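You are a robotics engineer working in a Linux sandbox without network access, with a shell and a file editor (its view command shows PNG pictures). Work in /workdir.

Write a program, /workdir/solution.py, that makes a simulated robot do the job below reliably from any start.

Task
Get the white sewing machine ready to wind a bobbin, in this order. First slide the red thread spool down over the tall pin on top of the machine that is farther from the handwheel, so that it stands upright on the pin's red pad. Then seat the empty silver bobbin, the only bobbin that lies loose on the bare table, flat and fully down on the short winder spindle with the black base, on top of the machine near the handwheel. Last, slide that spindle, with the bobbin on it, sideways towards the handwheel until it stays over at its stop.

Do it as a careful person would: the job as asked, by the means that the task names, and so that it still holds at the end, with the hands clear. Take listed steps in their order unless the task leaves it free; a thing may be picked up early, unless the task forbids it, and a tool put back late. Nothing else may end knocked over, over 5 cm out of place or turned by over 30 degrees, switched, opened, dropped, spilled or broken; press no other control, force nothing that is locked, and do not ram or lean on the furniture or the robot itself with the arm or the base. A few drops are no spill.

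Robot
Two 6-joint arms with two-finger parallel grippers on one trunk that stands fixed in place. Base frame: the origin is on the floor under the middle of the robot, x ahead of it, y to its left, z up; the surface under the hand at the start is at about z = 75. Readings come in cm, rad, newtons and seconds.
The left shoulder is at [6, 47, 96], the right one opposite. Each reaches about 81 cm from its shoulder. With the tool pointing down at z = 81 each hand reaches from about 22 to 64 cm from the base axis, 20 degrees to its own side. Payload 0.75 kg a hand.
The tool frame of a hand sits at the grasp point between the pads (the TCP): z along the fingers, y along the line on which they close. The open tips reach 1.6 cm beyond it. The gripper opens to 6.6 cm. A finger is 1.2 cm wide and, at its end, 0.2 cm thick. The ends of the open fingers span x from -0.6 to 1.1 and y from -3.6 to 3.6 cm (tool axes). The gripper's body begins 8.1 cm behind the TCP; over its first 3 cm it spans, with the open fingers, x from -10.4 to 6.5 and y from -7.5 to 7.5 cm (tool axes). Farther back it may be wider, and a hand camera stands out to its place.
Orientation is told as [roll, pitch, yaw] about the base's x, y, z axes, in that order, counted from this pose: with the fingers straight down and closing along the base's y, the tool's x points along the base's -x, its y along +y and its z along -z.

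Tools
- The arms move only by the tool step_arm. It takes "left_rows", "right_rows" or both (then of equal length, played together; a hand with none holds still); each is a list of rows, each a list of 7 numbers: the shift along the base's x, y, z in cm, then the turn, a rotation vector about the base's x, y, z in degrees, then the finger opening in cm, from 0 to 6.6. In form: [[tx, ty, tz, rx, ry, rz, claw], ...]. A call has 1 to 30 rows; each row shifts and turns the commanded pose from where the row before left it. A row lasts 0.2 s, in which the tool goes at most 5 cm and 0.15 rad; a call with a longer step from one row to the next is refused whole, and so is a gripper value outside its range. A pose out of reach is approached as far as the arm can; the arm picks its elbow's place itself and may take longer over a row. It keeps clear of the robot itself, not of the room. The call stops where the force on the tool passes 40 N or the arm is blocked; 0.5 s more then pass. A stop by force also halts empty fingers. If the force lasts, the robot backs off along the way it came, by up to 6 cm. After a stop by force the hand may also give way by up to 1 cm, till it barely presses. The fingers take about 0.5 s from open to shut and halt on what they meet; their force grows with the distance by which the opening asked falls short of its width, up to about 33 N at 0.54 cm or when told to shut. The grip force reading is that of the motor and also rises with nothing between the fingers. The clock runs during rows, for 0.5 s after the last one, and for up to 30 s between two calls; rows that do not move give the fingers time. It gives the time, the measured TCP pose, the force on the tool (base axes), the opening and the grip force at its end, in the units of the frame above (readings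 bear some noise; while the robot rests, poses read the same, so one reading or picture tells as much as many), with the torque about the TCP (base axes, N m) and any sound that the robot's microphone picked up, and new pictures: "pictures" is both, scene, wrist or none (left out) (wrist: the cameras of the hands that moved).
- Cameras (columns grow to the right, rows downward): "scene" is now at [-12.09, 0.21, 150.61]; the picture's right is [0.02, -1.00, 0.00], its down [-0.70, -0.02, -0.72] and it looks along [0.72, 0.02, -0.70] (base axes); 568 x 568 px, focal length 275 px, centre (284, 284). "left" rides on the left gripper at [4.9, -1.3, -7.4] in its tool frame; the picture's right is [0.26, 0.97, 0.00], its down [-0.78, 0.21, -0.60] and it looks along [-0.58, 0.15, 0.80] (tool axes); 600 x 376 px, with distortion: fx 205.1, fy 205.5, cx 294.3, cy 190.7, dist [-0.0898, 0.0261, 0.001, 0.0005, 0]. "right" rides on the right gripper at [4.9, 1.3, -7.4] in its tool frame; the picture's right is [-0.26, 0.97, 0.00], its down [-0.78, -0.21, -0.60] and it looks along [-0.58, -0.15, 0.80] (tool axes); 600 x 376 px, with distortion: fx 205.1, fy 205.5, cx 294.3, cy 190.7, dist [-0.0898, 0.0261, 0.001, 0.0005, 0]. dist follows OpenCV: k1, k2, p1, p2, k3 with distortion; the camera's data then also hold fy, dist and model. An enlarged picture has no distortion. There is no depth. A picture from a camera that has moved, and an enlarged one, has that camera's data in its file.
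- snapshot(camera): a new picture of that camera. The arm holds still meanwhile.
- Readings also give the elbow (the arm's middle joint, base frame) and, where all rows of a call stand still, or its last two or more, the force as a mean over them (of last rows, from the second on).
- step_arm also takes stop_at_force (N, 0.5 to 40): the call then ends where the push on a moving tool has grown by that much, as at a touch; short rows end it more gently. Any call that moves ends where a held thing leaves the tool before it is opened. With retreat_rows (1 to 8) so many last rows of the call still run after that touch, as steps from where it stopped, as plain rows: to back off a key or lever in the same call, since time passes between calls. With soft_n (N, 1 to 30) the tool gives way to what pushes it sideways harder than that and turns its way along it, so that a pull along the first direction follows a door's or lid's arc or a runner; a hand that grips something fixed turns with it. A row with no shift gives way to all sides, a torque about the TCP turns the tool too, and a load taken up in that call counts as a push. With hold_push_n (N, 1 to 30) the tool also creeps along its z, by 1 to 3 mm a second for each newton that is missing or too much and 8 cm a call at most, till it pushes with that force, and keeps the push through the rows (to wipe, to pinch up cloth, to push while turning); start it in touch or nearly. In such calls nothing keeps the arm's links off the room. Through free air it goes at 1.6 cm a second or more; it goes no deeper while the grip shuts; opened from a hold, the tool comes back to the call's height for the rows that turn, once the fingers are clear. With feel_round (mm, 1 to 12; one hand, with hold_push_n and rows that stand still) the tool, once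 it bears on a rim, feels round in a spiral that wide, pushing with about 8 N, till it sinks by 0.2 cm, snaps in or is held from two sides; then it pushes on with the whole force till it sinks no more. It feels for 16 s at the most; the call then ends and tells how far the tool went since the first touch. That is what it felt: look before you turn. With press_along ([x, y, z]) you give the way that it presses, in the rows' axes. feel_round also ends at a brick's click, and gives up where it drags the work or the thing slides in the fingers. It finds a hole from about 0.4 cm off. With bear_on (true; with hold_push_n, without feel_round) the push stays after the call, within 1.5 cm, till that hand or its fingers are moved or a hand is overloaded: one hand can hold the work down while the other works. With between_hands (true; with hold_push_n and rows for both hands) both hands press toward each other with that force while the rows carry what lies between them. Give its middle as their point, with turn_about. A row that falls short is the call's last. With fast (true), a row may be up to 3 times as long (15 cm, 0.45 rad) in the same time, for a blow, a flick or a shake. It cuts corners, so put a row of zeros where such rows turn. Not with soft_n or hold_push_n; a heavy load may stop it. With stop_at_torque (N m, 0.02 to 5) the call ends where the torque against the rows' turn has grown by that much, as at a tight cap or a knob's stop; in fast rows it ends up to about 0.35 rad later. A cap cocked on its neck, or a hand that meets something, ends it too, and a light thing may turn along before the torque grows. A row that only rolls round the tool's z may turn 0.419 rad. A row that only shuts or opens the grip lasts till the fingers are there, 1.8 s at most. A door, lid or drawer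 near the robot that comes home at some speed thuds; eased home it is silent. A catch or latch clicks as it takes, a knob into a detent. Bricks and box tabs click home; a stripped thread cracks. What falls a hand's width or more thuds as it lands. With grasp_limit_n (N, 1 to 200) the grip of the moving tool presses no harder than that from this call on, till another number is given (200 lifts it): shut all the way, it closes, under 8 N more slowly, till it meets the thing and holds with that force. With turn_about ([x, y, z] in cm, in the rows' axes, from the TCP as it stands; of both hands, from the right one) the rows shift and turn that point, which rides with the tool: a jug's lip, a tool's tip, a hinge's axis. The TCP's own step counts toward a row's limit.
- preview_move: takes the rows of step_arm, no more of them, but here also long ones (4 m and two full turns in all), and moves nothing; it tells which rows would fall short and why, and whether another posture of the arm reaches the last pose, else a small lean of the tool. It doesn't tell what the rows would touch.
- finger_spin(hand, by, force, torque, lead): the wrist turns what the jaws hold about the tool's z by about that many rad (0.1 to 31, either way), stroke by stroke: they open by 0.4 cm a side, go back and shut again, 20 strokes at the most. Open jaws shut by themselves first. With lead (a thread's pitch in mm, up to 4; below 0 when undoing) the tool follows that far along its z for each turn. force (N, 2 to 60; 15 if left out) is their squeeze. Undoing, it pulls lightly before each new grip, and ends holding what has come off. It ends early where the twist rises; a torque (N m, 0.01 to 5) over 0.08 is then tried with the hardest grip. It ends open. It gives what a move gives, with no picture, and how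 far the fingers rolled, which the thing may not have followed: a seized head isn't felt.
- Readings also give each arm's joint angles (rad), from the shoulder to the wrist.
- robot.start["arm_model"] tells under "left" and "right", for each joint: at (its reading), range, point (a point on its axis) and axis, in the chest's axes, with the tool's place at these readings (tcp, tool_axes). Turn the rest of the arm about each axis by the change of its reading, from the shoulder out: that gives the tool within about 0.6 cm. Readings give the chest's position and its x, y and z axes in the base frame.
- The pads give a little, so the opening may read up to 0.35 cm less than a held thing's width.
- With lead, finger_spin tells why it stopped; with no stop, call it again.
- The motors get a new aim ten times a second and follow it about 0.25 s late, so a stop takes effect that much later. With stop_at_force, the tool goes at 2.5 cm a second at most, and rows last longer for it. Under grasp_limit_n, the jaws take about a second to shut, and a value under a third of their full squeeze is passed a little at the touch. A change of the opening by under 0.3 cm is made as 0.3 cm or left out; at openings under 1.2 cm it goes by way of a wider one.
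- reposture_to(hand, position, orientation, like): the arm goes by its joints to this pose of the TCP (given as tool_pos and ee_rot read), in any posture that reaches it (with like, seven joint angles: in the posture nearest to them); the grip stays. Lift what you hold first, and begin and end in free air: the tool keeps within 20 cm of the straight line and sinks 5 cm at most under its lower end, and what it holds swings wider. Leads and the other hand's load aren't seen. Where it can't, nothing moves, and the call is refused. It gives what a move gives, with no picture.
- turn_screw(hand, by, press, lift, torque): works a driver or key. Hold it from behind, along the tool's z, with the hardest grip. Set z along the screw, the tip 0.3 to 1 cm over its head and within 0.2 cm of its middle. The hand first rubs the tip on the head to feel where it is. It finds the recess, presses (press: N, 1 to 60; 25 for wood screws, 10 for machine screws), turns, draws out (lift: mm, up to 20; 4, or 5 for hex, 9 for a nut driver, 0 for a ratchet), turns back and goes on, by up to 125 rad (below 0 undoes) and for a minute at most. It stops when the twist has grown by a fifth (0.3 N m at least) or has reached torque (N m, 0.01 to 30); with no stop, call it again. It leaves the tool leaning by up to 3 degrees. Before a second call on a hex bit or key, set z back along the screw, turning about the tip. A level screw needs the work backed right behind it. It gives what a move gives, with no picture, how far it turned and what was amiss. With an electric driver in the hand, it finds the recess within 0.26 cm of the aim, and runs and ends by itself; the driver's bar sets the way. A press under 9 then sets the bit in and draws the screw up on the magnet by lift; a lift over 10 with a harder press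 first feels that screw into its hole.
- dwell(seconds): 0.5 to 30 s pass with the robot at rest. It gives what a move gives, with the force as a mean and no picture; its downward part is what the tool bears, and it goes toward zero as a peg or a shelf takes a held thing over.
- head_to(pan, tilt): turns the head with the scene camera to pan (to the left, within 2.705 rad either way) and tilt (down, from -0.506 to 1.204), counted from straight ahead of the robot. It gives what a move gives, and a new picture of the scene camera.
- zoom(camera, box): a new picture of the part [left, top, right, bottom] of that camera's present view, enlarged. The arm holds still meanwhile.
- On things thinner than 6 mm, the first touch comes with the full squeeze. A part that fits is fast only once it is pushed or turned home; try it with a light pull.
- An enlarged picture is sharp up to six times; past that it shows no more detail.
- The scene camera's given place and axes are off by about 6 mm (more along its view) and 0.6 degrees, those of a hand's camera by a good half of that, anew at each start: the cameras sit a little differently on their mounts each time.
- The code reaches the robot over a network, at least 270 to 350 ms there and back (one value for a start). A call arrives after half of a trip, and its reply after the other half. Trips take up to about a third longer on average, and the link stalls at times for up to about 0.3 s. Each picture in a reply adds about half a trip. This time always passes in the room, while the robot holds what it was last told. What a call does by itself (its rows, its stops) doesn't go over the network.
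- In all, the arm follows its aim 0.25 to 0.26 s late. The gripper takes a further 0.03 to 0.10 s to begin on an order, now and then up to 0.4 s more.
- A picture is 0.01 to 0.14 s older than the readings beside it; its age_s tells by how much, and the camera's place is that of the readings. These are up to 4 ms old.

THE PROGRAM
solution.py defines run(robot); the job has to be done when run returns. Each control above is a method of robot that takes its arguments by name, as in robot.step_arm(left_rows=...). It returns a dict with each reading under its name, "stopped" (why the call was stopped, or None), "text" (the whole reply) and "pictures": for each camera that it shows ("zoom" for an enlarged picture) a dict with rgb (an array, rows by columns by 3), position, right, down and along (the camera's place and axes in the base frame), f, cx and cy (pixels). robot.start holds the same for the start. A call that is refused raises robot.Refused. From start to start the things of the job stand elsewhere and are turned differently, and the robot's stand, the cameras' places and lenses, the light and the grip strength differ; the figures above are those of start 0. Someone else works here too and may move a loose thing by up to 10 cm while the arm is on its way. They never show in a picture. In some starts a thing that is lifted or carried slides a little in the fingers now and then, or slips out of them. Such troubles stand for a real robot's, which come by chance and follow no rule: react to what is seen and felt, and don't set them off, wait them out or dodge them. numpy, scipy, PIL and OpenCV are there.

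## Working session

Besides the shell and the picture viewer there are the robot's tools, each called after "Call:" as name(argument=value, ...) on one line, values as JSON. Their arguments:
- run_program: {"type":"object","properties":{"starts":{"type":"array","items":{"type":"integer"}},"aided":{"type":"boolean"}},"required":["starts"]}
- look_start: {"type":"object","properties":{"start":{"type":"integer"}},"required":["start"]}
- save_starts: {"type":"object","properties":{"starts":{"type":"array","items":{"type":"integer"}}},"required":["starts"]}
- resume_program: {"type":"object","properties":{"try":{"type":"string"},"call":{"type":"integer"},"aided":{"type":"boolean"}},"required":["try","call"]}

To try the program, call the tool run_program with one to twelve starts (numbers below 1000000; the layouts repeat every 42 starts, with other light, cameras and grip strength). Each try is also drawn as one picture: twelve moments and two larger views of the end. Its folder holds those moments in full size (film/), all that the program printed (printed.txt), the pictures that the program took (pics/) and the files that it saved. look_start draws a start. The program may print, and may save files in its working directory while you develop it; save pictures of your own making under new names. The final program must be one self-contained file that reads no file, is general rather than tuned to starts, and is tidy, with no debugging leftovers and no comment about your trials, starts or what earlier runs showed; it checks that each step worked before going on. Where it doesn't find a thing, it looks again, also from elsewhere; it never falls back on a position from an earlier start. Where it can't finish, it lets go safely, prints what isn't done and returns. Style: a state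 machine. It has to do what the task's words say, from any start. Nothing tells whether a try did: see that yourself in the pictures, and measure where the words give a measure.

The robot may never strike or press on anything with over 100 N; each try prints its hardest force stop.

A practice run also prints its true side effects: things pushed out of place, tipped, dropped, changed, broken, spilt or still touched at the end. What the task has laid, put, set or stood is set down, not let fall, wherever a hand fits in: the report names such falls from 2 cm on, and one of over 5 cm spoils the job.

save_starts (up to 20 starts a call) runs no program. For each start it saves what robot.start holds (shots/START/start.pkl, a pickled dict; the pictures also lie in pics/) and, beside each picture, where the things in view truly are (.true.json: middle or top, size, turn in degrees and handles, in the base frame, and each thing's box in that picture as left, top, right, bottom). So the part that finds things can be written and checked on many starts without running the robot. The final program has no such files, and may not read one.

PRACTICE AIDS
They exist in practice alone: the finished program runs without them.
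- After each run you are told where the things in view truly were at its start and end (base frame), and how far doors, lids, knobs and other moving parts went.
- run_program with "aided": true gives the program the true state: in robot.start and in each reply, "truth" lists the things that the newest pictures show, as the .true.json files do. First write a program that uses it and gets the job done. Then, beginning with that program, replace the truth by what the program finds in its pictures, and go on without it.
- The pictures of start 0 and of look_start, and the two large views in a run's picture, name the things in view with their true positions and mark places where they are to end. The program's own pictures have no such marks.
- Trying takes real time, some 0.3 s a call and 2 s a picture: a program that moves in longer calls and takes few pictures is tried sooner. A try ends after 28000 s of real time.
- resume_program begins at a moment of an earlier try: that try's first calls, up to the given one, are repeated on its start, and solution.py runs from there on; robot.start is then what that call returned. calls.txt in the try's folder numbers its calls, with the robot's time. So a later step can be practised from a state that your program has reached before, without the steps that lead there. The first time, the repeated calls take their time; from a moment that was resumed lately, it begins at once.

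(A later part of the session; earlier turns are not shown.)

Call:
run_program(starts=[210,211,212,213,214,215,216,217,218,219,220,221])

```text
start 210: the program ran to its end; ended at 284 s after 159 calls; force stops 0; side effects: none; picture: runs/032_start210/film.png
truly, at the start (base frame, cm): thread spool middle [31.1, 18.2, 77.4], turned 136.0 degrees; left spool pin top [45.1, -1.8, 104.6], turned -90.0 degrees; empty bobbin middle [27.2, -23.7, 75.6], turned 99.0 degrees; winder bobbin seat top [43.3, -10.4, 104.9], turned -90.0 degrees; tension dial middle [40.3, 16.4, 99.0], turned to 60.0 degrees (shut 0.0, open 160.0); handwheel middle [43.3, -17.1, 99.0], turned to -0.0 degrees (shut 0.0, open 360.0); thread spool middle [36.0, 36.0, 77.4], turned -90.0 degrees; tailors chalk middle [28.3, -55.0, 75.3], turned -90.0 degrees; length dial middle [37.9, -9.3, 99.3], turned to 110.0 degrees (shut 0.0, open 220.0); stubby screwdriver middle [28.0, 60.0, 76.6], turned -90.0 degrees; button middle [44.0, -45.5, 75.2], turned -30.0 degrees; lint brush middle [20.0, 60.1, 75.3], turned -90.0 degrees; button middle [46.5, -51.5, 75.2], turned -60.0 degrees
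truly, at the end (base frame, cm): thread spool middle [45.0, -1.8, 107.0], turned 59.0 degrees; left spool pin top [45.1, -1.8, 104.6], turned -90.0 degrees; empty bobbin middle [43.3, -11.2, 105.5], turned 20.0 degrees; winder bobbin seat top [43.3, -11.2, 104.9], turned -90.0 degrees; bobbin winder middle [43.3, -11.2, 104.6], slid to 0.8 (shut 0.0, open 0.8); tension dial middle [40.3, 16.4, 99.0], turned to 60.0 degrees (shut 0.0, open 160.0); handwheel middle [43.3, -17.1, 99.0], turned to -0.6 degrees (shut 0.0, open 360.0); stubby screwdriver middle [28.0, 60.0, 76.6], turned -90.0 degrees; winder spindle middle [43.3, -11.2, 105.3], turned to -18.8 degrees (shut 0.0, open 360.0)
truly, parts that move: tension dial turns from 0 (shut) to 160 (open) degrees: 60 at the start, 60 to 60 on the way, 60 at the end; handwheel turns from 0 (shut) to 360 (open) degrees: -0 at the start, -0.6 to -0 on the way, -0.6 at the end; length dial turns from 0 (shut) to 220 (open) degrees: 110 at the start, 110 to 110 on the way, 110 at the end; bobbin winder slides from 0 (shut) to 8 (open) mm: 0 at the start, 0 to 8 on the way, 8 at the end; needle bar slides from -17 (shut) to 17 (open) mm: 6.3 at the start, 6.3 to 6.3 on the way, 6.3 at the end; presser bar slides from -2 (shut) to 11 (open) mm: 6.4 at the start, 6.4 to 6.4 on the way, 6.4 at the end; feed dogs slides from -4 (shut) to 4 (open) mm: -0 at the start, -0 to -0 on the way, -0 at the end; carrying handle turns from 0 (shut) to 90 (open) degrees: -0 at the start, -0 to -0 on the way, -0 at the end
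carry: the bobbin has shifted in the hand
The machine is ready to wind a bobbin.

start 211: the program ran to its end; ended at 293 s after 156 calls; force stops 0; side effects: none; picture: runs/032_start211/film.png
truly, at the start (base frame, cm): thread spool middle [34.6, 30.3, 77.4], turned 69.0 degrees; left spool pin top [45.1, -1.8, 104.6], turned -90.0 degrees; empty bobbin middle [25.7, -22.4, 75.6], turned -79.0 degrees; winder bobbin seat top [43.3, -10.4, 104.9], turned -90.0 degrees; tension dial middle [40.3, 16.4, 99.0], turned to 60.0 degrees (shut 0.0, open 160.0); handwheel middle [43.3, -17.1, 99.0], turned to -0.0 degrees (shut 0.0, open 360.0); take-up lever middle [39.6, 13.9, 98.6], slid to -0.0 (shut -5.0, open 3.0); thread spool middle [36.0, 36.0, 77.4], turned -90.0 degrees; tailors chalk middle [28.3, -55.0, 75.3], turned -90.0 degrees; stubby screwdriver middle [28.0, 60.0, 76.6], turned -90.0 degrees; length dial middle [37.9, -9.3, 99.3], turned to 110.0 degrees (shut 0.0, open 220.0); button middle [44.0, -45.5, 75.2], turned -30.0 degrees; lint brush middle [20.0, 60.1, 75.3], turned -90.0 degrees; button middle [46.5, -51.5, 75.2], turned -60.0 degrees
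truly, at the end (base frame, cm): thread spool middle [45.2, -1.9, 107.0], turned -2.0 degrees; left spool pin top [45.1, -1.8, 104.6], turned -90.0 degrees; empty bobbin middle [43.3, -11.2, 105.5], turned -133.0 degrees; winder bobbin seat top [43.3, -11.2, 104.9], turned -90.0 degrees; bobbin winder middle [43.3, -11.2, 104.6], slid to 0.8 (shut 0.0, open 0.8); tension dial middle [40.3, 16.4, 99.0], turned to 60.0 degrees (shut 0.0, open 160.0); handwheel middle [43.3, -17.1, 99.0], turned to -0.7 degrees (shut 0.0, open 360.0); take-up lever middle [39.6, 13.9, 98.6], slid to -0.01 (shut -5.0, open 3.0); stubby screwdriver middle [28.0, 60.0, 76.6], turned -90.0 degrees
truly, parts that move: tension dial turns from 0 (shut) to 160 (open) degrees: 60 at the start, 60 to 60 on the way, 60 at the end; handwheel turns from 0 (shut) to 360 (open) degrees: -0 at the start, -0.7 to -0 on the way, -0.7 at the end; take-up lever slides from -50 (shut) to 30 (open) mm: -0 at the start, -0.1 to -0 on the way, -0.1 at the end; length dial turns from 0 (shut) to 220 (open) degrees: 110 at the start, 110 to 110 on the way, 110 at the end; bobbin winder slides from 0 (shut) to 8 (open) mm: 0 at the start, 0 to 8 on the way, 8 at the end; needle bar slides from -17 (shut) to 17 (open) mm: 6.3 at the start, 6.3 to 6.3 on the way, 6.3 at the end; presser bar slides from -2 (shut) to 11 (open) mm: 6.4 at the start, 6.4 to 6.4 on the way, 6.4 at the end; feed dogs slides from -4 (shut) to 4 (open) mm: -0 at the start, -0 to -0 on the way, -0 at the end
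The machine is ready to wind a bobbin.

start 212: the program ran to its end; ended at 333 s after 182 calls; force stops 0; side effects: none; picture: runs/032_start212/film.png
truly, at the start (base frame, cm): thread spool middle [33.9, 42.1, 77.4], turned -85.0 degrees; left spool pin top [45.1, 8.2, 104.6], turned -90.0 degrees; empty bobbin middle [32.2, -15.2, 75.6], turned -66.0 degrees; winder bobbin seat top [43.3, -0.4, 104.9], turned -90.0 degrees; tension dial middle [40.3, 26.4, 99.0], turned to 60.0 degrees (shut 0.0, open 160.0); take-up lever middle [39.6, 23.9, 98.6], slid to -0.0 (shut -5.0, open 3.0); carrying handle middle [39.6, 12.5, 105.0], turned to -0.0 degrees (shut 0.0, open 90.0); thread spool middle [36.0, 46.0, 77.4], turned -90.0 degrees; tailors chalk middle [28.3, -45.0, 75.3], turned -90.0 degrees; hemmer foot middle [41.5, 23.9, 83.3], turned -98.0 degrees; extension table middle [42.0, 24.5, 79.9], turned -90.0 degrees; button middle [46.5, -41.5, 75.2], turned -60.0 degrees; button middle [44.0, -35.5, 75.2], turned -30.0 degrees
truly, at the end (base frame, cm): thread spool middle [45.1, 8.1, 107.0], turned -57.0 degrees; left spool pin top [45.1, 8.2, 104.6], turned -90.0 degrees; empty bobbin middle [43.3, -1.2, 105.5], turned -126.0 degrees; winder bobbin seat top [43.3, -1.2, 104.9], turned -90.0 degrees; bobbin winder middle [43.3, -1.2, 104.6], slid to 0.8 (shut 0.0, open 0.8); tension dial middle [40.3, 26.4, 99.0], turned to 60.0 degrees (shut 0.0, open 160.0); take-up lever middle [39.6, 23.9, 98.6], slid to -0.02 (shut -5.0, open 3.0); carrying handle middle [39.6, 12.5, 105.0], turned to -0.0 degrees (shut 0.0, open 90.0); thread spool middle [36.0, 46.1, 77.4], turned -90.0 degrees; tailors chalk middle [28.3,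 -45.0, 75.3], turned -90.0 degrees
truly, parts that move: tension dial turns from 0 (shut) to 160 (open) degrees: 60 at the start, 60 to 60 on the way, 60 at the end; take-up lever slides from -50 (shut) to 30 (open) mm: -0 at the start, -0.2 to -0 on the way, -0.2 at the end; carrying handle turns from 0 (shut) to 90 (open) degrees: -0 at the start, -0 to -0 on the way, -0 at the end; bobbin winder slides from 0 (shut) to 8 (open) mm: 0 at the start, 0 to 8 on the way, 8 at the end; needle bar slides from -17 (shut) to 17 (open) mm: 6.3 at the start, 6.3 to 6.3 on the way, 6.3 at the end; presser bar slides from -2 (shut) to 11 (open) mm: 6.4 at the start, 6.4 to 6.4 on the way, 6.4 at the end; feed dogs slides from -4 (shut) to 4 (open) mm: -0 at the start, -0 to -0 on the way, -0 at the end; needle bar carrier slides from -3 (shut) to 3 (open) mm: 0 at the start, 0 to 0 on the way, 0 at the end
grasp: the red spool isn't where it was
The machine is ready to wind a bobbin.

start 213: the program ran to its end; ended at 298 s after 162 calls; force stops 0; side effects: none; picture: runs/032_start213/film.png
truly, at the start (base frame, cm): thread spool middle [36.2, 31.3, 77.4], turned -125.0 degrees; left spool pin top [45.1, -1.8, 104.6], turned -90.0 degrees; empty bobbin middle [38.6, -26.0, 75.6], turned -45.0 degrees; winder bobbin seat top [43.3, -10.4, 104.9], turned -90.0 degrees; tension dial middle [40.3, 16.4, 99.0], turned to 60.0 degrees (shut 0.0, open 160.0); handwheel middle [43.3, -17.1, 99.0], turned to -0.0 degrees (shut 0.0, open 360.0); thread spool middle [36.0, 36.0, 77.4], turned -90.0 degrees; tailors chalk middle [28.3, -55.0, 75.3], turned -90.0 degrees; stubby screwdriver middle [28.0, 60.0, 76.6], turned -90.0 degrees; length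 dial middle [37.9, -9.3, 99.3], turned to 110.0 degrees (shut 0.0, open 220.0); button middle [44.0, -45.5, 75.2], turned -30.0 degrees; lint brush middle [20.0, 60.1, 75.3], turned -90.0 degrees; button middle [46.5, -51.5, 75.2], turned -60.0 degrees
truly, at the end (base frame, cm): thread spool middle [45.1, -1.7, 107.0], turned -158.0 degrees; left spool pin top [45.1, -1.8, 104.6], turned -90.0 degrees; empty bobbin middle [43.3, -11.2, 105.5], turned -90.0 degrees; winder bobbin seat top [43.3, -11.2, 104.9], turned -90.0 degrees; bobbin winder middle [43.3, -11.2, 104.6], slid to 0.8 (shut 0.0, open 0.8); tension dial middle [40.3, 16.4, 99.0], turned to 60.0 degrees (shut 0.0, open 160.0); handwheel middle [43.3, -17.0, 99.0], turned to -0.8 degrees (shut 0.0, open 360.0); stubby screwdriver middle [28.0, 60.0, 76.6], turned -90.0 degrees; tailors chalk middle [28.3, -55.0, 75.3], turned -90.0 degrees
truly, parts that move: tension dial turns from 0 (shut) to 160 (open) degrees: 60 at the start, 60 to 60 on the way, 60 at the end; handwheel turns from 0 (shut) to 360 (open) degrees: -0 at the start, -0.8 to -0 on the way, -0.8 at the end; length dial turns from 0 (shut) to 220 (open) degrees: 110 at the start, 110 to 110 on the way, 110 at the end; bobbin winder slides from 0 (shut) to 8 (open) mm: 0 at the start, 0 to 8 on the way, 8 at the end; take-up lever slides from -50 (shut) to 30 (open) mm: -0 at the start, -0 to -0 on the way, -0 at the end; needle bar slides from -17 (shut) to 17 (open) mm: 6.3 at the start, 6.3 to 6.3 on the way, 6.3 at the end; presser bar slides from -2 (shut) to 11 (open) mm: 6.4 at the start, 6.4 to 6.4 on the way, 6.4 at the end; feed dogs slides from -4 (shut) to 4 (open) mm: -0 at the start, -0 to -0 on the way, -0 at the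 end
The machine is ready to wind a bobbin.

start 214: the program ran to its end; ended at 301 s after 162 calls; force stops 0; side effects: none; picture: runs/032_start214/film.png
truly, at the start (base frame, cm): thread spool middle [26.1, 17.0, 77.4], turned 125.0 degrees; left spool pin top [50.1, -6.8, 104.6], turned -90.0 degrees; empty bobbin middle [35.2, -31.7, 75.6], turned 134.0 degrees; winder bobbin seat top [48.3, -15.4, 104.9], turned -90.0 degrees; handwheel middle [48.3, -22.1, 99.0], turned to -0.0 degrees (shut 0.0, open 360.0); length dial middle [42.9, -14.3, 99.3], turned to 110.0 degrees (shut 0.0, open 220.0); stubby screwdriver middle [33.0, 55.0, 76.6], turned -90.0 degrees; lint brush middle [25.0, 55.1, 75.3], turned -90.0 degrees; tension dial middle [45.3, 11.4, 99.0], turned to 60.0 degrees (shut 0.0, open 160.0); tailors chalk middle [33.3, -60.0, 75.3], turned -90.0 degrees; thread spool middle [41.0, 31.0, 77.4], turned -90.0 degrees; pattern dial middle [41.7, -14.3, 90.0], turned to 0.0 degrees (shut 0.0, open 280.0); button middle [49.0, -50.5, 75.2], turned -30.0 degrees
truly, at the end (base frame, cm): thread spool middle [50.0, -6.9, 107.0], turned 28.0 degrees; left spool pin top [50.1, -6.8, 104.6], turned -90.0 degrees; empty bobbin middle [48.3, -16.2, 105.5], turned 64.0 degrees; winder bobbin seat top [48.3, -16.2, 104.9], turned -90.0 degrees; bobbin winder middle [48.3, -16.2, 104.6], slid to 0.8 (shut 0.0, open 0.8); handwheel middle [48.3, -22.1, 99.0], turned to -0.6 degrees (shut 0.0, open 360.0); winder spindle middle [48.3, -16.2, 105.3], turned to 12.1 degrees (shut 0.0, open 360.0); stubby screwdriver middle [33.0, 55.0, 76.6], turned -90.0 degrees; length dial middle [42.9, -14.3, 99.3], turned to 110.0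 degrees (shut 0.0, open 220.0)
truly, parts that move: handwheel turns from 0 (shut) to 360 (open) degrees: -0 at the start, -0.6 to -0 on the way, -0.6 at the end; length dial turns from 0 (shut) to 220 (open) degrees: 110 at the start, 110 to 110 on the way, 110 at the end; tension dial turns from 0 (shut) to 160 (open) degrees: 60 at the start, 60 to 60 on the way, 60 at the end; pattern dial turns from 0 (shut) to 280 (open) degrees: 0 at the start, 0 to 0 on the way, 0 at the end; bobbin winder slides from 0 (shut) to 8 (open) mm: 0 at the start, 0 to 8 on the way, 8 at the end; winder spindle turns from 0 (shut) to 360 (open) degrees: -0 at the start, -0.6 to 19 on the way, 12.1 at the end; carrying handle turns from 0 (shut) to 90 (open) degrees: -0 at the start, -0 to -0 on the way, -0 at the end; needle bar slides from -17 (shut) to 17 (open) mm: 6.3 at the start, 6.1 to 6.3 on the way, 6.1 at the end
The machine is ready to wind a bobbin.

start 215: the program ran to its end; ended at 288 s after 157 calls; force stops 0; side effects: none; picture: runs/032_start215/film.png
truly, at the start (base frame, cm): thread spool middle [30.3, 35.2, 77.4], turned 2.0 degrees; left spool pin top [50.1, 3.2, 104.6], turned -90.0 degrees; empty bobbin middle [33.0, -18.5, 75.6], turned 102.0 degrees; winder bobbin seat top [48.3, -5.4, 104.9], turned -90.0 degrees; tension dial middle [45.3, 21.4, 99.0], turned to 60.0 degrees (shut 0.0, open 160.0); take-up lever middle [44.6, 18.9, 98.6], slid to -0.0 (shut -5.0, open 3.0); thread spool middle [41.0, 41.0, 77.4], turned -90.0 degrees; tailors chalk middle [33.3, -50.0, 75.3], turned -90.0 degrees; handwheel middle [48.3, -12.1, 99.0], turned to -0.0 degrees (shut 0.0, open 360.0); carrying handle middle [44.6, 7.5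, 105.0], turned to -0.0 degrees (shut 0.0, open 90.0); stubby screwdriver middle [33.0, 65.0, 76.6], turned -90.0 degrees; lint brush middle [25.0, 65.1, 75.3], turned -90.0 degrees
truly, at the end (base frame, cm): thread spool middle [50.0, 3.2, 107.0], turned -96.0 degrees; left spool pin top [50.1, 3.2, 104.6], turned -90.0 degrees; empty bobbin middle [48.3, -6.2, 105.5], turned 25.0 degrees; winder bobbin seat top [48.3, -6.2, 104.9], turned -90.0 degrees; bobbin winder middle [48.3, -6.2, 104.6], slid to 0.8 (shut 0.0, open 0.8); tension dial middle [45.3, 21.4, 99.0], turned to 60.0 degrees (shut 0.0, open 160.0); take-up lever middle [44.6, 18.9, 98.6], slid to -0.01 (shut -5.0, open 3.0); tailors chalk middle [33.3, -50.0, 75.3], turned -90.0 degrees
truly, parts that move: tension dial turns from 0 (shut) to 160 (open) degrees: 60 at the start, 60 to 60 on the way, 60 at the end; take-up lever slides from -50 (shut) to 30 (open) mm: -0 at the start, -0.1 to -0 on the way, -0.1 at the end; handwheel turns from 0 (shut) to 360 (open) degrees: -0 at the start, -0.7 to -0 on the way, -0.7 at the end; carrying handle turns from 0 (shut) to 90 (open) degrees: -0 at the start, -0 to -0 on the way, -0 at the end; bobbin winder slides from 0 (shut) to 8 (open) mm: 0 at the start, 0 to 8 on the way, 8 at the end; needle bar slides from -17 (shut) to 17 (open) mm: 6.3 at the start, 6.3 to 6.3 on the way, 6.3 at the end; feed dogs slides from -4 (shut) to 4 (open) mm: -0 at the start, -0 to -0 on the way, -0 at the end; presser bar slides from -2 (shut) to 11 (open) mm: 6.4 at the start, 6.4 to 6.4 on the way, 6.4 at the end
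The machine is ready to wind a bobbin.

start 216: the program ran to its end; ended at 308 s after 156 calls; force stops 0; side effects: none; picture: runs/032_start216/film.png
truly, at the start (base frame, cm): thread spool middle [31.8, 20.0, 77.4], turned 13.0 degrees; left spool pin top [45.1, -1.8, 104.6], turned -90.0 degrees; empty bobbin middle [36.5, -28.1, 75.6], turned 94.0 degrees; winder bobbin seat top [43.3, -10.4, 104.9], turned -90.0 degrees; tension dial middle [40.3, 16.4, 99.0], turned to 60.0 degrees (shut 0.0, open 160.0); handwheel middle [43.3, -17.1, 99.0], turned to -0.0 degrees (shut 0.0, open 360.0); take-up lever middle [39.6, 13.9, 98.6], slid to -0.0 (shut -5.0, open 3.0); thread spool middle [36.0, 36.0, 77.4], turned -90.0 degrees; tailors chalk middle [28.3, -55.0, 75.3], turned -90.0 degrees; stubby screwdriver middle [28.0, 60.0, 76.6], turned -90.0 degrees; length dial middle [37.9, -9.3, 99.3], turned to 110.0 degrees (shut 0.0, open 220.0); button middle [44.0, -45.5, 75.2], turned -30.0 degrees; lint brush middle [20.0, 60.1, 75.3], turned -90.0 degrees; button middle [46.5, -51.5, 75.2], turned -60.0 degrees
truly, at the end (base frame, cm): thread spool middle [45.0, -1.7, 107.0], turned -85.0 degrees; left spool pin top [45.1, -1.8, 104.6], turned -90.0 degrees; empty bobbin middle [43.3, -11.2, 105.5], turned 90.0 degrees; winder bobbin seat top [43.3, -11.2, 104.9], turned -90.0 degrees; bobbin winder middle [43.3, -11.2, 104.6], slid to 0.8 (shut 0.0, open 0.8); tension dial middle [40.3, 16.4, 99.0], turned to 60.0 degrees (shut 0.0, open 160.0); handwheel middle [43.3, -17.1, 99.0], turned to -0.6 degrees (shut 0.0, open 360.0); take-up lever middle [39.6, 13.9, 98.6], slid to -0.01 (shut -5.0, open 3.0); stubby screwdriver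 middle [28.0, 60.0, 76.6], turned -90.0 degrees
truly, parts that move: tension dial turns from 0 (shut) to 160 (open) degrees: 60 at the start, 60 to 60 on the way, 60 at the end; handwheel turns from 0 (shut) to 360 (open) degrees: -0 at the start, -0.6 to -0 on the way, -0.6 at the end; take-up lever slides from -50 (shut) to 30 (open) mm: -0 at the start, -0.1 to -0 on the way, -0.1 at the end; length dial turns from 0 (shut) to 220 (open) degrees: 110 at the start, 110 to 110 on the way, 110 at the end; bobbin winder slides from 0 (shut) to 8 (open) mm: 0 at the start, 0 to 8 on the way, 8 at the end; needle bar slides from -17 (shut) to 17 (open) mm: 6.3 at the start, 6.3 to 6.3 on the way, 6.3 at the end; presser bar slides from -2 (shut) to 11 (open) mm: 6.4 at the start, 6.4 to 6.4 on the way, 6.4 at the end; feed dogs slides from -4 (shut) to 4 (open) mm: -0 at the start, -0 to -0 on the way, -0 at the end
grasp: the bobbin isn't where it was
The machine is ready to wind a bobbin.

start 217: the program ran to its end; ended at 387 s after 201 calls; force stops 0; side effects: none; picture: runs/032_start217/film.png
truly, at the start (base frame, cm): thread spool middle [30.9, 33.2, 77.4], turned -13.0 degrees; left spool pin top [55.1, 8.2, 104.6], turned -90.0 degrees; empty bobbin middle [36.6, -10.1, 75.6], turned -159.0 degrees; winder bobbin seat top [53.3, -0.4, 104.9], turned -90.0 degrees; tension dial middle [50.3, 26.4, 99.0], turned to 60.0 degrees (shut 0.0, open 160.0); carrying handle middle [49.6, 12.5, 105.0], turned to -0.0 degrees (shut 0.0, open 90.0); tailors chalk middle [38.3, -45.0, 75.3], turned -90.0 degrees; thread spool middle [46.0, 46.0, 77.4], turned -90.0 degrees
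truly, at the end (base frame, cm): thread spool middle [55.0, 8.2, 107.0], turned -125.0 degrees; left spool pin top [55.1, 8.2, 104.6], turned -90.0 degrees; empty bobbin middle [53.3, -1.2, 105.5], turned -160.0 degrees; winder bobbin seat top [53.3, -1.2, 104.9], turned -90.0 degrees; bobbin winder middle [53.3, -1.2, 104.6], slid to 0.8 (shut 0.0, open 0.8); tension dial middle [50.3, 26.4, 99.0], turned to 60.0 degrees (shut 0.0, open 160.0)
truly, parts that move: tension dial turns from 0 (shut) to 160 (open) degrees: 60 at the start, 60 to 60 on the way, 60 at the end; carrying handle turns from 0 (shut) to 90 (open) degrees: -0 at the start, -0 to -0 on the way, -0 at the end; bobbin winder slides from 0 (shut) to 8 (open) mm: 0 at the start, 0 to 8 on the way, 8 at the end; pattern dial turns from 0 (shut) to 280 (open) degrees: 0 at the start, 0 to 0 on the way, 0 at the end; reverse lever slides from 0 (shut) to 11 (open) mm: -0 at the start, -0 to -0 on the way, -0 at the end; length dial turns from 0 (shut) to 220 (open) degrees: 110 at the start, 110 to 110 on the way, 110 at the end; handwheel turns from 0 (shut) to 360 (open) degrees: -0 at the start, -0.8 to -0 on the way, -0.8 at the end; winder spindle turns from 0 (shut) to 360 (open) degrees: -0 at the start, -20.4 to -0 on the way, -18.2 at the end
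grasp: the bobbin can't be made out in the hand
grasp: the bobbin isn't where it was
The machine is ready to wind a bobbin.

start 218: the program ran to its end; ended at 278 s after 147 calls; force stops 0; side effects: none; picture: runs/032_start218/film.png
truly, at the start (base frame, cm): thread spool middle [30.1, 34.0, 77.4], turned -124.0 degrees; left spool pin top [50.1, -1.8, 104.6], turned -90.0 degrees; empty bobbin middle [31.1, -20.9, 75.6], turned 147.0 degrees; winder bobbin seat top [48.3, -10.4, 104.9], turned -90.0 degrees; tension dial middle [45.3, 16.4, 99.0], turned to 60.0 degrees (shut 0.0, open 160.0); handwheel middle [48.3, -17.1, 99.0], turned to -0.0 degrees (shut 0.0, open 360.0); take-up lever middle [44.6, 13.9, 98.6], slid to -0.0 (shut -5.0, open 3.0); thread spool middle [41.0, 36.0, 77.4], turned -90.0 degrees; tailors chalk middle [33.3, -55.0, 75.3], turned -90.0 degrees; stubby screwdriver middle [33.0, 60.0, 76.6], turned -90.0 degrees; lint brush middle [25.0, 60.1, 75.3], turned -90.0 degrees; length dial middle [42.9, -9.3, 99.3], turned to 110.0 degrees (shut 0.0, open 220.0); button middle [49.0, -45.5, 75.2], turned -30.0 degrees
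truly, at the end (base frame, cm): thread spool middle [50.1, -1.8, 107.0], turned 117.0 degrees; left spool pin top [50.1, -1.8, 104.6], turned -90.0 degrees; empty bobbin middle [48.3, -11.2, 105.5], turned 98.0 degrees; winder bobbin seat top [48.3, -11.2, 104.9], turned -90.0 degrees; bobbin winder middle [48.3, -11.2, 104.6], slid to 0.8 (shut 0.0, open 0.8); tension dial middle [45.3, 16.4, 99.0], turned to 60.0 degrees (shut 0.0, open 160.0); handwheel middle [48.3, -17.1, 99.0], turned to -0.6 degrees (shut 0.0, open 360.0); stubby screwdriver middle [33.0, 60.0, 76.6], turned -90.0 degrees
truly, parts that move: tension dial turns from 0 (shut) to 160 (open) degrees: 60 at the start, 60 to 60 on the way, 60 at the end; handwheel turns from 0 (shut) to 360 (open) degrees: -0 at the start, -0.6 to -0 on the way, -0.6 at the end; take-up lever slides from -50 (shut) to 30 (open) mm: -0 at the start, -0.1 to -0 on the way, -0.1 at the end; length dial turns from 0 (shut) to 220 (open) degrees: 110 at the start, 110 to 110 on the way, 110 at the end; bobbin winder slides from 0 (shut) to 8 (open) mm: 0 at the start, 0 to 8 on the way, 8 at the end; needle bar slides from -17 (shut) to 17 (open) mm: 6.3 at the start, 6.1 to 6.3 on the way, 6.1 at the end; presser bar slides from -2 (shut) to 11 (open) mm: 6.4 at the start, 6.4 to 6.4 on the way, 6.4 at the end; carrying handle turns from 0 (shut) to 90 (open) degrees: -0 at the start, -0 to -0 on the way, -0 at the end
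The machine is ready to wind a bobbin.

start 219: the program ran to its end; ended at 295 s after 162 calls; force stops 0; side effects: none; picture: runs/032_start219/film.png
truly, at the start (base frame, cm): thread spool middle [52.1, 35.7, 77.4], turned -37.0 degrees; left spool pin top [55.1, 8.2, 104.6], turned -90.0 degrees; empty bobbin middle [43.6, -12.5, 75.6], turned 81.0 degrees; winder bobbin seat top [53.3, -0.4, 104.9], turned -90.0 degrees; tension dial middle [50.3, 26.4, 99.0], turned to 60.0 degrees (shut 0.0, open 160.0); carrying handle middle [49.6, 12.5, 105.0], turned to -0.0 degrees (shut 0.0, open 90.0); tailors chalk middle [38.3, -45.0, 75.3], turned -90.0 degrees; thread spool middle [46.0, 46.0, 77.4], turned -90.0 degrees
truly, at the end (base frame, cm): thread spool middle [55.2, 8.1, 107.0], turned 16.0 degrees; left spool pin top [55.1, 8.2, 104.6], turned -90.0 degrees; empty bobbin middle [53.3, -1.2, 105.5], turned 28.0 degrees; winder bobbin seat top [53.3, -1.2, 104.9], turned -90.0 degrees; bobbin winder middle [53.3, -1.2, 104.6], slid to 0.8 (shut 0.0, open 0.8); tension dial middle [50.3, 26.4, 99.0], turned to 60.0 degrees (shut 0.0, open 160.0)
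truly, parts that move: tension dial turns from 0 (shut) to 160 (open) degrees: 60 at the start, 60 to 60 on the way, 60 at the end; carrying handle turns from 0 (shut) to 90 (open) degrees: -0 at the start, -0 to -0 on the way, -0 at the end; bobbin winder slides from 0 (shut) to 8 (open) mm: 0 at the start, 0 to 8 on the way, 8 at the end; take-up lever slides from -50 (shut) to 30 (open) mm: -0 at the start, -0 to -0 on the way, -0 at the end; needle threader lever slides from 0 (shut) to 22 (open) mm: -0 at the start, -0 to -0 on the way, -0 at the end; needle bar carrier slides from -3 (shut) to 3 (open) mm: 0 at the start, 0 to 0 on the way, 0 at the end; presser bar slides from -2 (shut) to 11 (open) mm: 6.4 at the start, 6.4 to 6.4 on the way, 6.4 at the end; needle bar slides from -17 (shut) to 17 (open) mm: 6.3 at the start, 6.3 to 6.3 on the way, 6.3 at the end
The machine is ready to wind a bobbin.

start 220: the program ran to its end; ended at 272 s after 142 calls; force stops 0; side effects: none; picture: runs/032_start220/film.png
truly, at the start (base frame, cm): thread spool middle [23.5, 20.1, 77.4], turned -128.0 degrees; left spool pin top [45.1, -1.8, 104.6], turned -90.0 degrees; empty bobbin middle [33.7, -22.2, 75.6], turned -150.0 degrees; winder bobbin seat top [43.3, -10.4, 104.9], turned -90.0 degrees; tension dial middle [40.3, 16.4, 99.0], turned to 60.0 degrees (shut 0.0, open 160.0); handwheel middle [43.3, -17.1, 99.0], turned to -0.0 degrees (shut 0.0, open 360.0); thread spool middle [36.0, 36.0, 77.4], turned -90.0 degrees; tailors chalk middle [28.3, -55.0, 75.3], turned -90.0 degrees; stubby screwdriver middle [28.0, 60.0, 76.6], turned -90.0 degrees; length dial middle [37.9, -9.3, 99.3], turned to 110.0 degrees (shut 0.0,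 open 220.0); button middle [44.0, -45.5, 75.2], turned -30.0 degrees; lint brush middle [20.0, 60.1, 75.3], turned -90.0 degrees; button middle [46.5, -51.5, 75.2], turned -60.0 degrees
truly, at the end (base frame, cm): thread spool middle [45.1, -1.7, 107.0], turned -76.0 degrees; left spool pin top [45.1, -1.8, 104.6], turned -90.0 degrees; empty bobbin middle [43.3, -11.2, 105.5], turned 166.0 degrees; winder bobbin seat top [43.3, -11.2, 104.9], turned -90.0 degrees; bobbin winder middle [43.3, -11.2, 104.6], slid to 0.8 (shut 0.0, open 0.8); handwheel middle [43.3, -17.1, 99.0], turned to -0.6 degrees (shut 0.0, open 360.0); tension dial middle [40.3, 16.4, 99.0], turned to 60.0 degrees (shut 0.0, open 160.0); tailors chalk middle [28.3, -55.0, 75.3], turned -90.0 degrees; stubby screwdriver middle [28.0, 60.0, 76.6], turned -90.0 degrees
truly, parts that move: tension dial turns from 0 (shut) to 160 (open) degrees: 60 at the start, 60 to 60 on the way, 60 at the end; handwheel turns from 0 (shut) to 360 (open) degrees: -0 at the start, -0.6 to -0 on the way, -0.6 at the end; length dial turns from 0 (shut) to 220 (open) degrees: 110 at the start, 110 to 110 on the way, 110 at the end; bobbin winder slides from 0 (shut) to 8 (open) mm: 0 at the start, 0 to 8 on the way, 8 at the end; feed dogs slides from -4 (shut) to 4 (open) mm: -0 at the start, -0 to -0 on the way, -0 at the end; carrying handle turns from 0 (shut) to 90 (open) degrees: -0 at the start, -0 to -0 on the way, -0 at the end; reverse lever slides from 0 (shut) to 11 (open) mm: -0 at the start, -0 to -0 on the way, -0 at the end; pattern dial turns from 0 (shut) to 280 (open) degrees: 0 at the start, 0 to 0 on the way, 0 at the end
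The machine is ready to wind a bobbin.

start 221: the program ran to its end; ended at 275 s after 147 calls; force stops 0; side effects: none; picture: runs/032_start221/film.png
truly, at the start (base frame, cm): thread spool middle [31.4, 43.0, 77.4], turned 160.0 degrees; left spool pin top [45.1, 8.2, 104.6], turned -90.0 degrees; empty bobbin middle [38.9, -14.4, 75.6], turned -40.0 degrees; winder bobbin seat top [43.3, -0.4, 104.9], turned -90.0 degrees; tension dial middle [40.3, 26.4, 99.0], turned to 60.0 degrees (shut 0.0, open 160.0); take-up lever middle [39.6, 23.9, 98.6], slid to -0.0 (shut -5.0, open 3.0); carrying handle middle [39.6, 12.5, 105.0], turned to -0.0 degrees (shut 0.0, open 90.0); thread spool middle [36.0, 46.0, 77.4], turned -90.0 degrees; tailors chalk middle [28.3, -45.0, 75.3], turned -90.0 degrees; hemmer foot middle [41.5, 23.9, 83.3], turned -98.0 degrees; extension table middle [42.0, 24.5, 79.9], turned -90.0 degrees; button middle [46.5, -41.5, 75.2], turned -60.0 degrees; button middle [44.0, -35.5, 75.2], turned -30.0 degrees
truly, at the end (base frame, cm): thread spool middle [45.1, 8.1, 107.0], turned 81.0 degrees; left spool pin top [45.1, 8.2, 104.6], turned -90.0 degrees; empty bobbin middle [43.3, -1.2, 105.5], turned -99.0 degrees; winder bobbin seat top [43.3, -1.2, 104.9], turned -90.0 degrees; bobbin winder middle [43.3, -1.2, 104.6], slid to 0.8 (shut 0.0, open 0.8); tension dial middle [40.3, 26.4, 99.0], turned to 60.0 degrees (shut 0.0, open 160.0); take-up lever middle [39.6, 23.9, 98.6], slid to -0.01 (shut -5.0, open 3.0); carrying handle middle [39.6, 12.5, 105.0], turned to -0.0 degrees (shut 0.0, open 90.0); thread spool middle [36.0, 46.0, 77.4], turned -90.0 degrees; tailors chalk middle [28.3, -45.0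, 75.3], turned -90.0 degrees
truly, parts that move: tension dial turns from 0 (shut) to 160 (open) degrees: 60 at the start, 60 to 60 on the way, 60 at the end; take-up lever slides from -50 (shut) to 30 (open) mm: -0 at the start, -0.1 to -0 on the way, -0.1 at the end; carrying handle turns from 0 (shut) to 90 (open) degrees: -0 at the start, -0 to -0 on the way, -0 at the end; bobbin winder slides from 0 (shut) to 8 (open) mm: 0 at the start, 0 to 8 on the way, 8 at the end; needle bar slides from -17 (shut) to 17 (open) mm: 6.3 at the start, 6.3 to 6.3 on the way, 6.3 at the end; length dial turns from 0 (shut) to 220 (open) degrees: 110 at the start, 110 to 110 on the way, 110 at the end; handwheel turns from 0 (shut) to 360 (open) degrees: -0 at the start, -0.6 to -0 on the way, -0.6 at the end; pattern dial turns from 0 (shut) to 280 (open) degrees: 0 at the start, 0 to 0 on the way, 0 at the end
The machine is ready to wind a bobbin.
```

View /workdir/runs/032_start217/film.png

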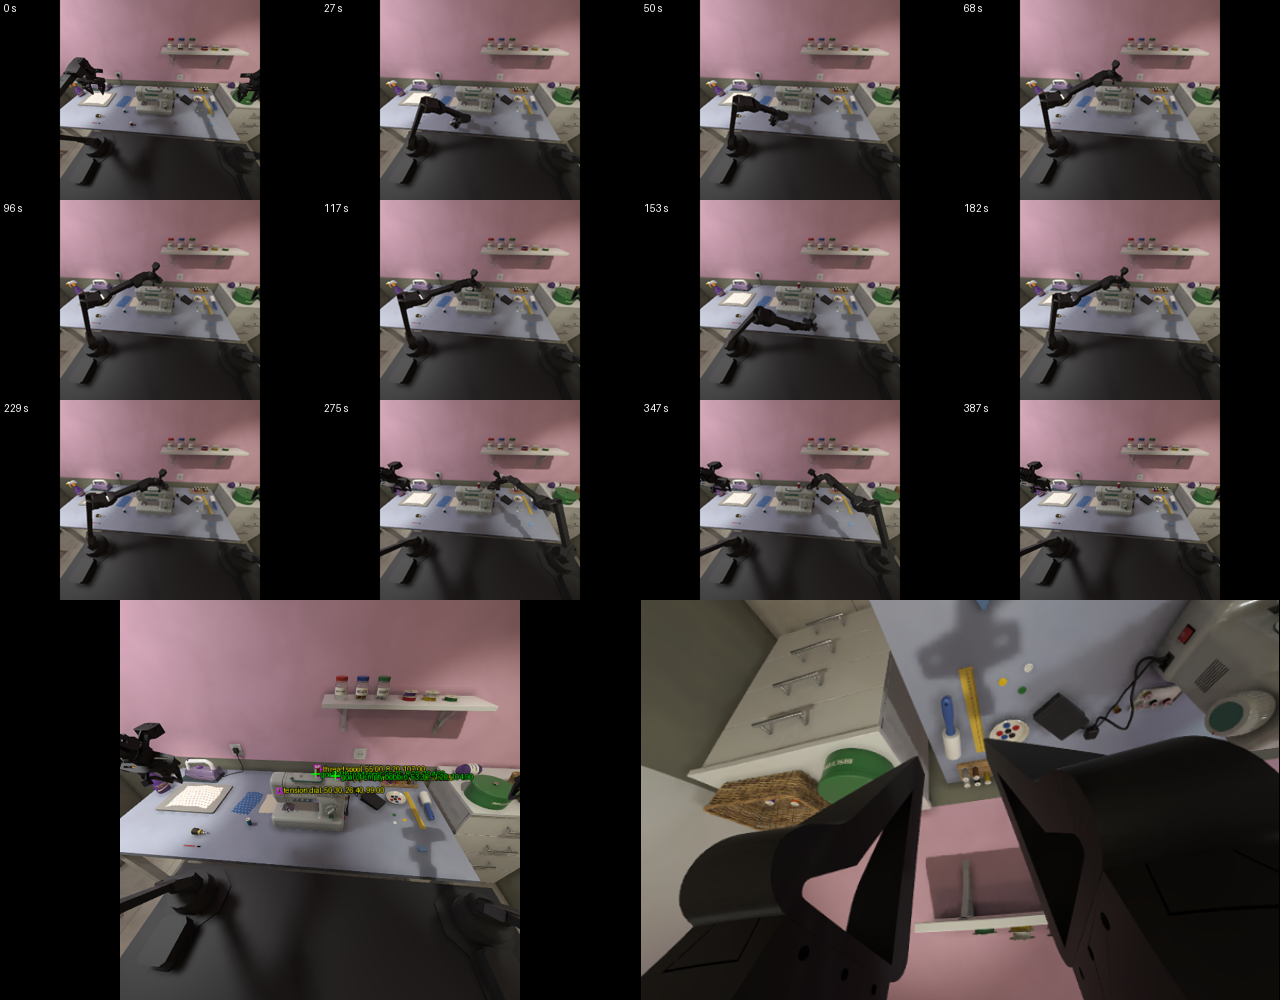

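```bash
cd /workdir && ls runs/032_start217 runs/032_start217/pics | head -120; cat runs/032_start217/printed.txt; sed -n 70,150p runs/032_start217/calls.txt | cut -c1-160
```

```text
runs/032_start217:
calls.txt
film
film.png
pics
printed.txt
solution.py

runs/032_start217/pics:
000_left.json
000_left.png
000_right.json
000_right.png
000_scene.json
000_scene.png
002_zoom.json
002_zoom.png
005_zoom.json
005_zoom.png
006_zoom.json
006_zoom.png
007_zoom.json
007_zoom.png
008_zoom.json
008_zoom.png
009_zoom.json
009_zoom.png
013_zoom.json
013_zoom.png
014_zoom.json
014_zoom.png
017_zoom.json
017_zoom.png
021_zoom.json
021_zoom.png
026_zoom.json
026_zoom.png
029_zoom.json
029_zoom.png
031_zoom.json
031_zoom.png
035_zoom.json
035_zoom.png
036_zoom.json
036_zoom.png
038_zoom.json
038_zoom.png
041_zoom.json
041_zoom.png
044_zoom.json
044_zoom.png
046_zoom.json
046_zoom.png
048_zoom.json
048_zoom.png
051_zoom.json
051_zoom.png
053_zoom.json
053_zoom.png
055_zoom.json
055_zoom.png
058_zoom.json
058_zoom.png
060_zoom.json
060_zoom.png
062_zoom.json
062_zoom.png
065_zoom.json
065_zoom.png
067_zoom.json
067_zoom.png
069_zoom.json
069_zoom.png
072_zoom.json
072_zoom.png
074_zoom.json
074_zoom.png
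076_zoom.json
076_zoom.png
079_zoom.json
079_zoom.png
095_zoom.json
095_zoom.png
096_zoom.json
096_zoom.png
097_zoom.json
097_zoom.png
101_zoom.json
101_zoom.png
102_zoom.json
102_zoom.png
105_zoom.json
105_zoom.png
108_zoom.json
108_zoom.png
112_zoom.json
112_zoom.png
114_zoom.json
114_zoom.png
117_zoom.json
117_zoom.png
119_zoom.json
119_zoom.png
120_zoom.json
120_zoom.png
123_zoom.json
123_zoom.png
125_zoom.json
125_zoom.png
127_zoom.json
127_zoom.png
129_zoom.json
129_zoom.png
132_zoom.json
132_zoom.png
134_zoom.json
134_zoom.png
136_zoom.json
136_zoom.png
138_zoom.json
grasp: the bobbin can't be made out in the hand
grasp: the bobbin isn't where it was
The machine is ready to wind a bobbin.
70 119.2 s step_arm
71 120.8 s step_arm
72 122.4 s step_arm
73 124.9 s step_arm
74 127.8 s step_arm
75 133.9 s step_arm
76 134.2 s zoom
77 135.8 s zoom
78 136.4 s zoom
79 145.2 s step_arm
80 147.3 s step_arm
81 147.7 s zoom
82 149.2 s zoom
83 153.1 s step_arm
84 153.4 s zoom
85 157.2 s step_arm
86 159.1 s step_arm
87 159.4 s zoom
88 162.7 s step_arm
89 164.6 s step_arm
90 164.9 s zoom
91 167.7 s step_arm
92 168.1 s zoom
93 171.6 s step_arm
94 171.9 s zoom
95 178.1 s step_arm
96 178.4 s zoom
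97 179.2 s zoom
98 182.5 s step_arm
99 182.9 s zoom
100 186.2 s step_arm
101 186.5 s zoom
102 188.4 s step_arm
103 188.8 s zoom
104 190.8 s step_arm
105 191.2 s zoom
106 193.2 s step_arm
107 193.5 s zoom
108 195.6 s step_arm
109 195.9 s zoom
110 197.9 s step_arm
111 198.3 s zoom
112 200.3 s step_arm
113 200.6 s zoom
114 202.6 s step_arm
115 202.9 s zoom
116 204.9 s step_arm
117 205.2 s zoom
118 207.2 s step_arm
119 207.5 s zoom
120 209.5 s step_arm
121 209.9 s zoom
122 211.8 s step_arm
123 212.2 s zoom
124 216.4 s step_arm
125 216.7 s zoom
126 219.1 s step_arm
127 221.1 s step_arm
128 223.2 s step_arm
129 224.8 s step_arm
130 226.5 s step_arm
131 228.9 s step_arm
132 231.8 s step_arm
133 238.3 s step_arm
134 238.7 s zoom
135 245.9 s step_arm
136 246.3 s zoom
137 247.8 s zoom
138 251.4 s step_arm
139 251.8 s zoom
140 255.5 s step_arm
141 257.5 s step_arm
142 259.3 s step_arm
143 259.7 s zoom
144 262.6 s step_arm
145 264.5 s step_arm
146 266.4 s step_arm
147 268.4 s step_arm
148 270.3 s step_arm
149 272.1 s step_arm
150 272.4 s zoom
```

```bash
cd /workdir && sed -n 150,205p runs/032_start217/calls.txt | tr '\n' ';'; echo; ls runs/032_start217/pics/*.png | tail -22; cat mont.py
```

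```text
150 272.4 s zoom;151 275.2 s step_arm;152 275.6 s zoom;153 278.1 s step_arm;154 279.8 s step_arm;155 281.2 s step_arm;156 283.6 s step_arm;157 286.5 s step_arm;158 292.2 s step_arm;159 292.5 s zoom;160 299.7 s step_arm;161 300.1 s zoom;162 301.6 s zoom;163 305.3 s step_arm;164 305.8 s zoom;165 309.5 s step_arm;166 309.8 s zoom;167 312.8 s step_arm;168 314.6 s step_arm;169 315.0 s zoom;170 318.5 s step_arm;171 321.3 s step_arm;172 327.1 s step_arm;173 327.4 s zoom;174 335.3 s step_arm;175 335.6 s zoom;176 337.1 s zoom;177 340.8 s step_arm;178 342.6 s step_arm;179 342.9 s zoom;180 346.7 s step_arm;181 348.5 s step_arm;182 348.8 s zoom;183 351.9 s step_arm;184 354.0 s step_arm;185 355.8 s step_arm;186 357.7 s step_arm;187 359.5 s step_arm;188 361.4 s step_arm;189 361.7 s zoom;190 364.5 s step_arm;191 364.9 s zoom;192 367.0 s step_arm;193 368.7 s step_arm;194 370.4 s step_arm;195 372.0 s step_arm;196 373.7 s step_arm;197 375.4 s step_arm;198 377.8 s step_arm;199 380.7 s step_arm;200 386.8 s step_arm;201 387.2 s zoom;
runs/032_start217/pics/152_zoom.png
runs/032_start217/pics/162_zoom.png
runs/032_start217/pics/165_zoom.png
runs/032_start217/pics/166_zoom.png
runs/032_start217/pics/168_zoom.png
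runs/032_start217/pics/173_zoom.png
runs/032_start217/pics/180_zoom.png
runs/032_start217/pics/183_zoom.png
runs/032_start217/pics/191_zoom.png
runs/032_start217/pics/193_zoom.png
runs/032_start217/pics/194_zoom.png
runs/032_start217/pics/196_zoom.png
runs/032_start217/pics/199_zoom.png
runs/032_start217/pics/202_zoom.png
runs/032_start217/pics/207_zoom.png
runs/032_start217/pics/209_zoom.png
runs/032_start217/pics/210_zoom.png
runs/032_start217/pics/213_zoom.png
runs/032_start217/pics/217_zoom.png
runs/032_start217/pics/224_zoom.png
runs/032_start217/pics/226_zoom.png
runs/032_start217/pics/238_zoom.png
import cv2,numpy as np,sys
def mont(files,out,cols=3,w=None,label=True):
    ims=[cv2.imread(f) if isinstance(f,str) else f for f in files]
    if w: ims=[cv2.resize(i,(w,int(i.shape[0]*w/i.shape[1])),interpolation=cv2.INTER_AREA if w<i.shape[1] else cv2.INTER_CUBIC) for i in ims]
    if label:
        for f,i in zip(files,ims):
            if isinstance(f,str): cv2.putText(i,'/'.join(f.split('/')[-3::2])[:-4],(4,14),0,0.45,(0,255,255),1)
    W=max(i.shape[1] for i in ims)
    rows=[]
    for k in range(0,len(ims),cols):
        r=ims[k:k+cols]; H=max(i.shape[0] for i in r)
        row=np.zeros((H,W*cols,3),np.uint8)
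        for j,i in enumerate(r): row[:i.shape[0],j*W:j*W+i.shape[1]]=i
        rows.append(row)
    cv2.imwrite(out,np.vstack(rows))
if __name__=='__main__':
    mont(sys.argv[4:],sys.argv[1],int(sys.argv[2]),int(sys.argv[3]) or None)
```

```bash
cd /workdir && P=runs/032_start217/pics; python3 mont.py view/a.png 4 400 $P/16[2568]_zoom.png $P/173_zoom.png $P/18[03]_zoom.png $P/19[13469]_zoom.png $P/20[279]_zoom.png $P/21[037]_zoom.png $P/22[46]_zoom.png
```

```text
(no output)
```

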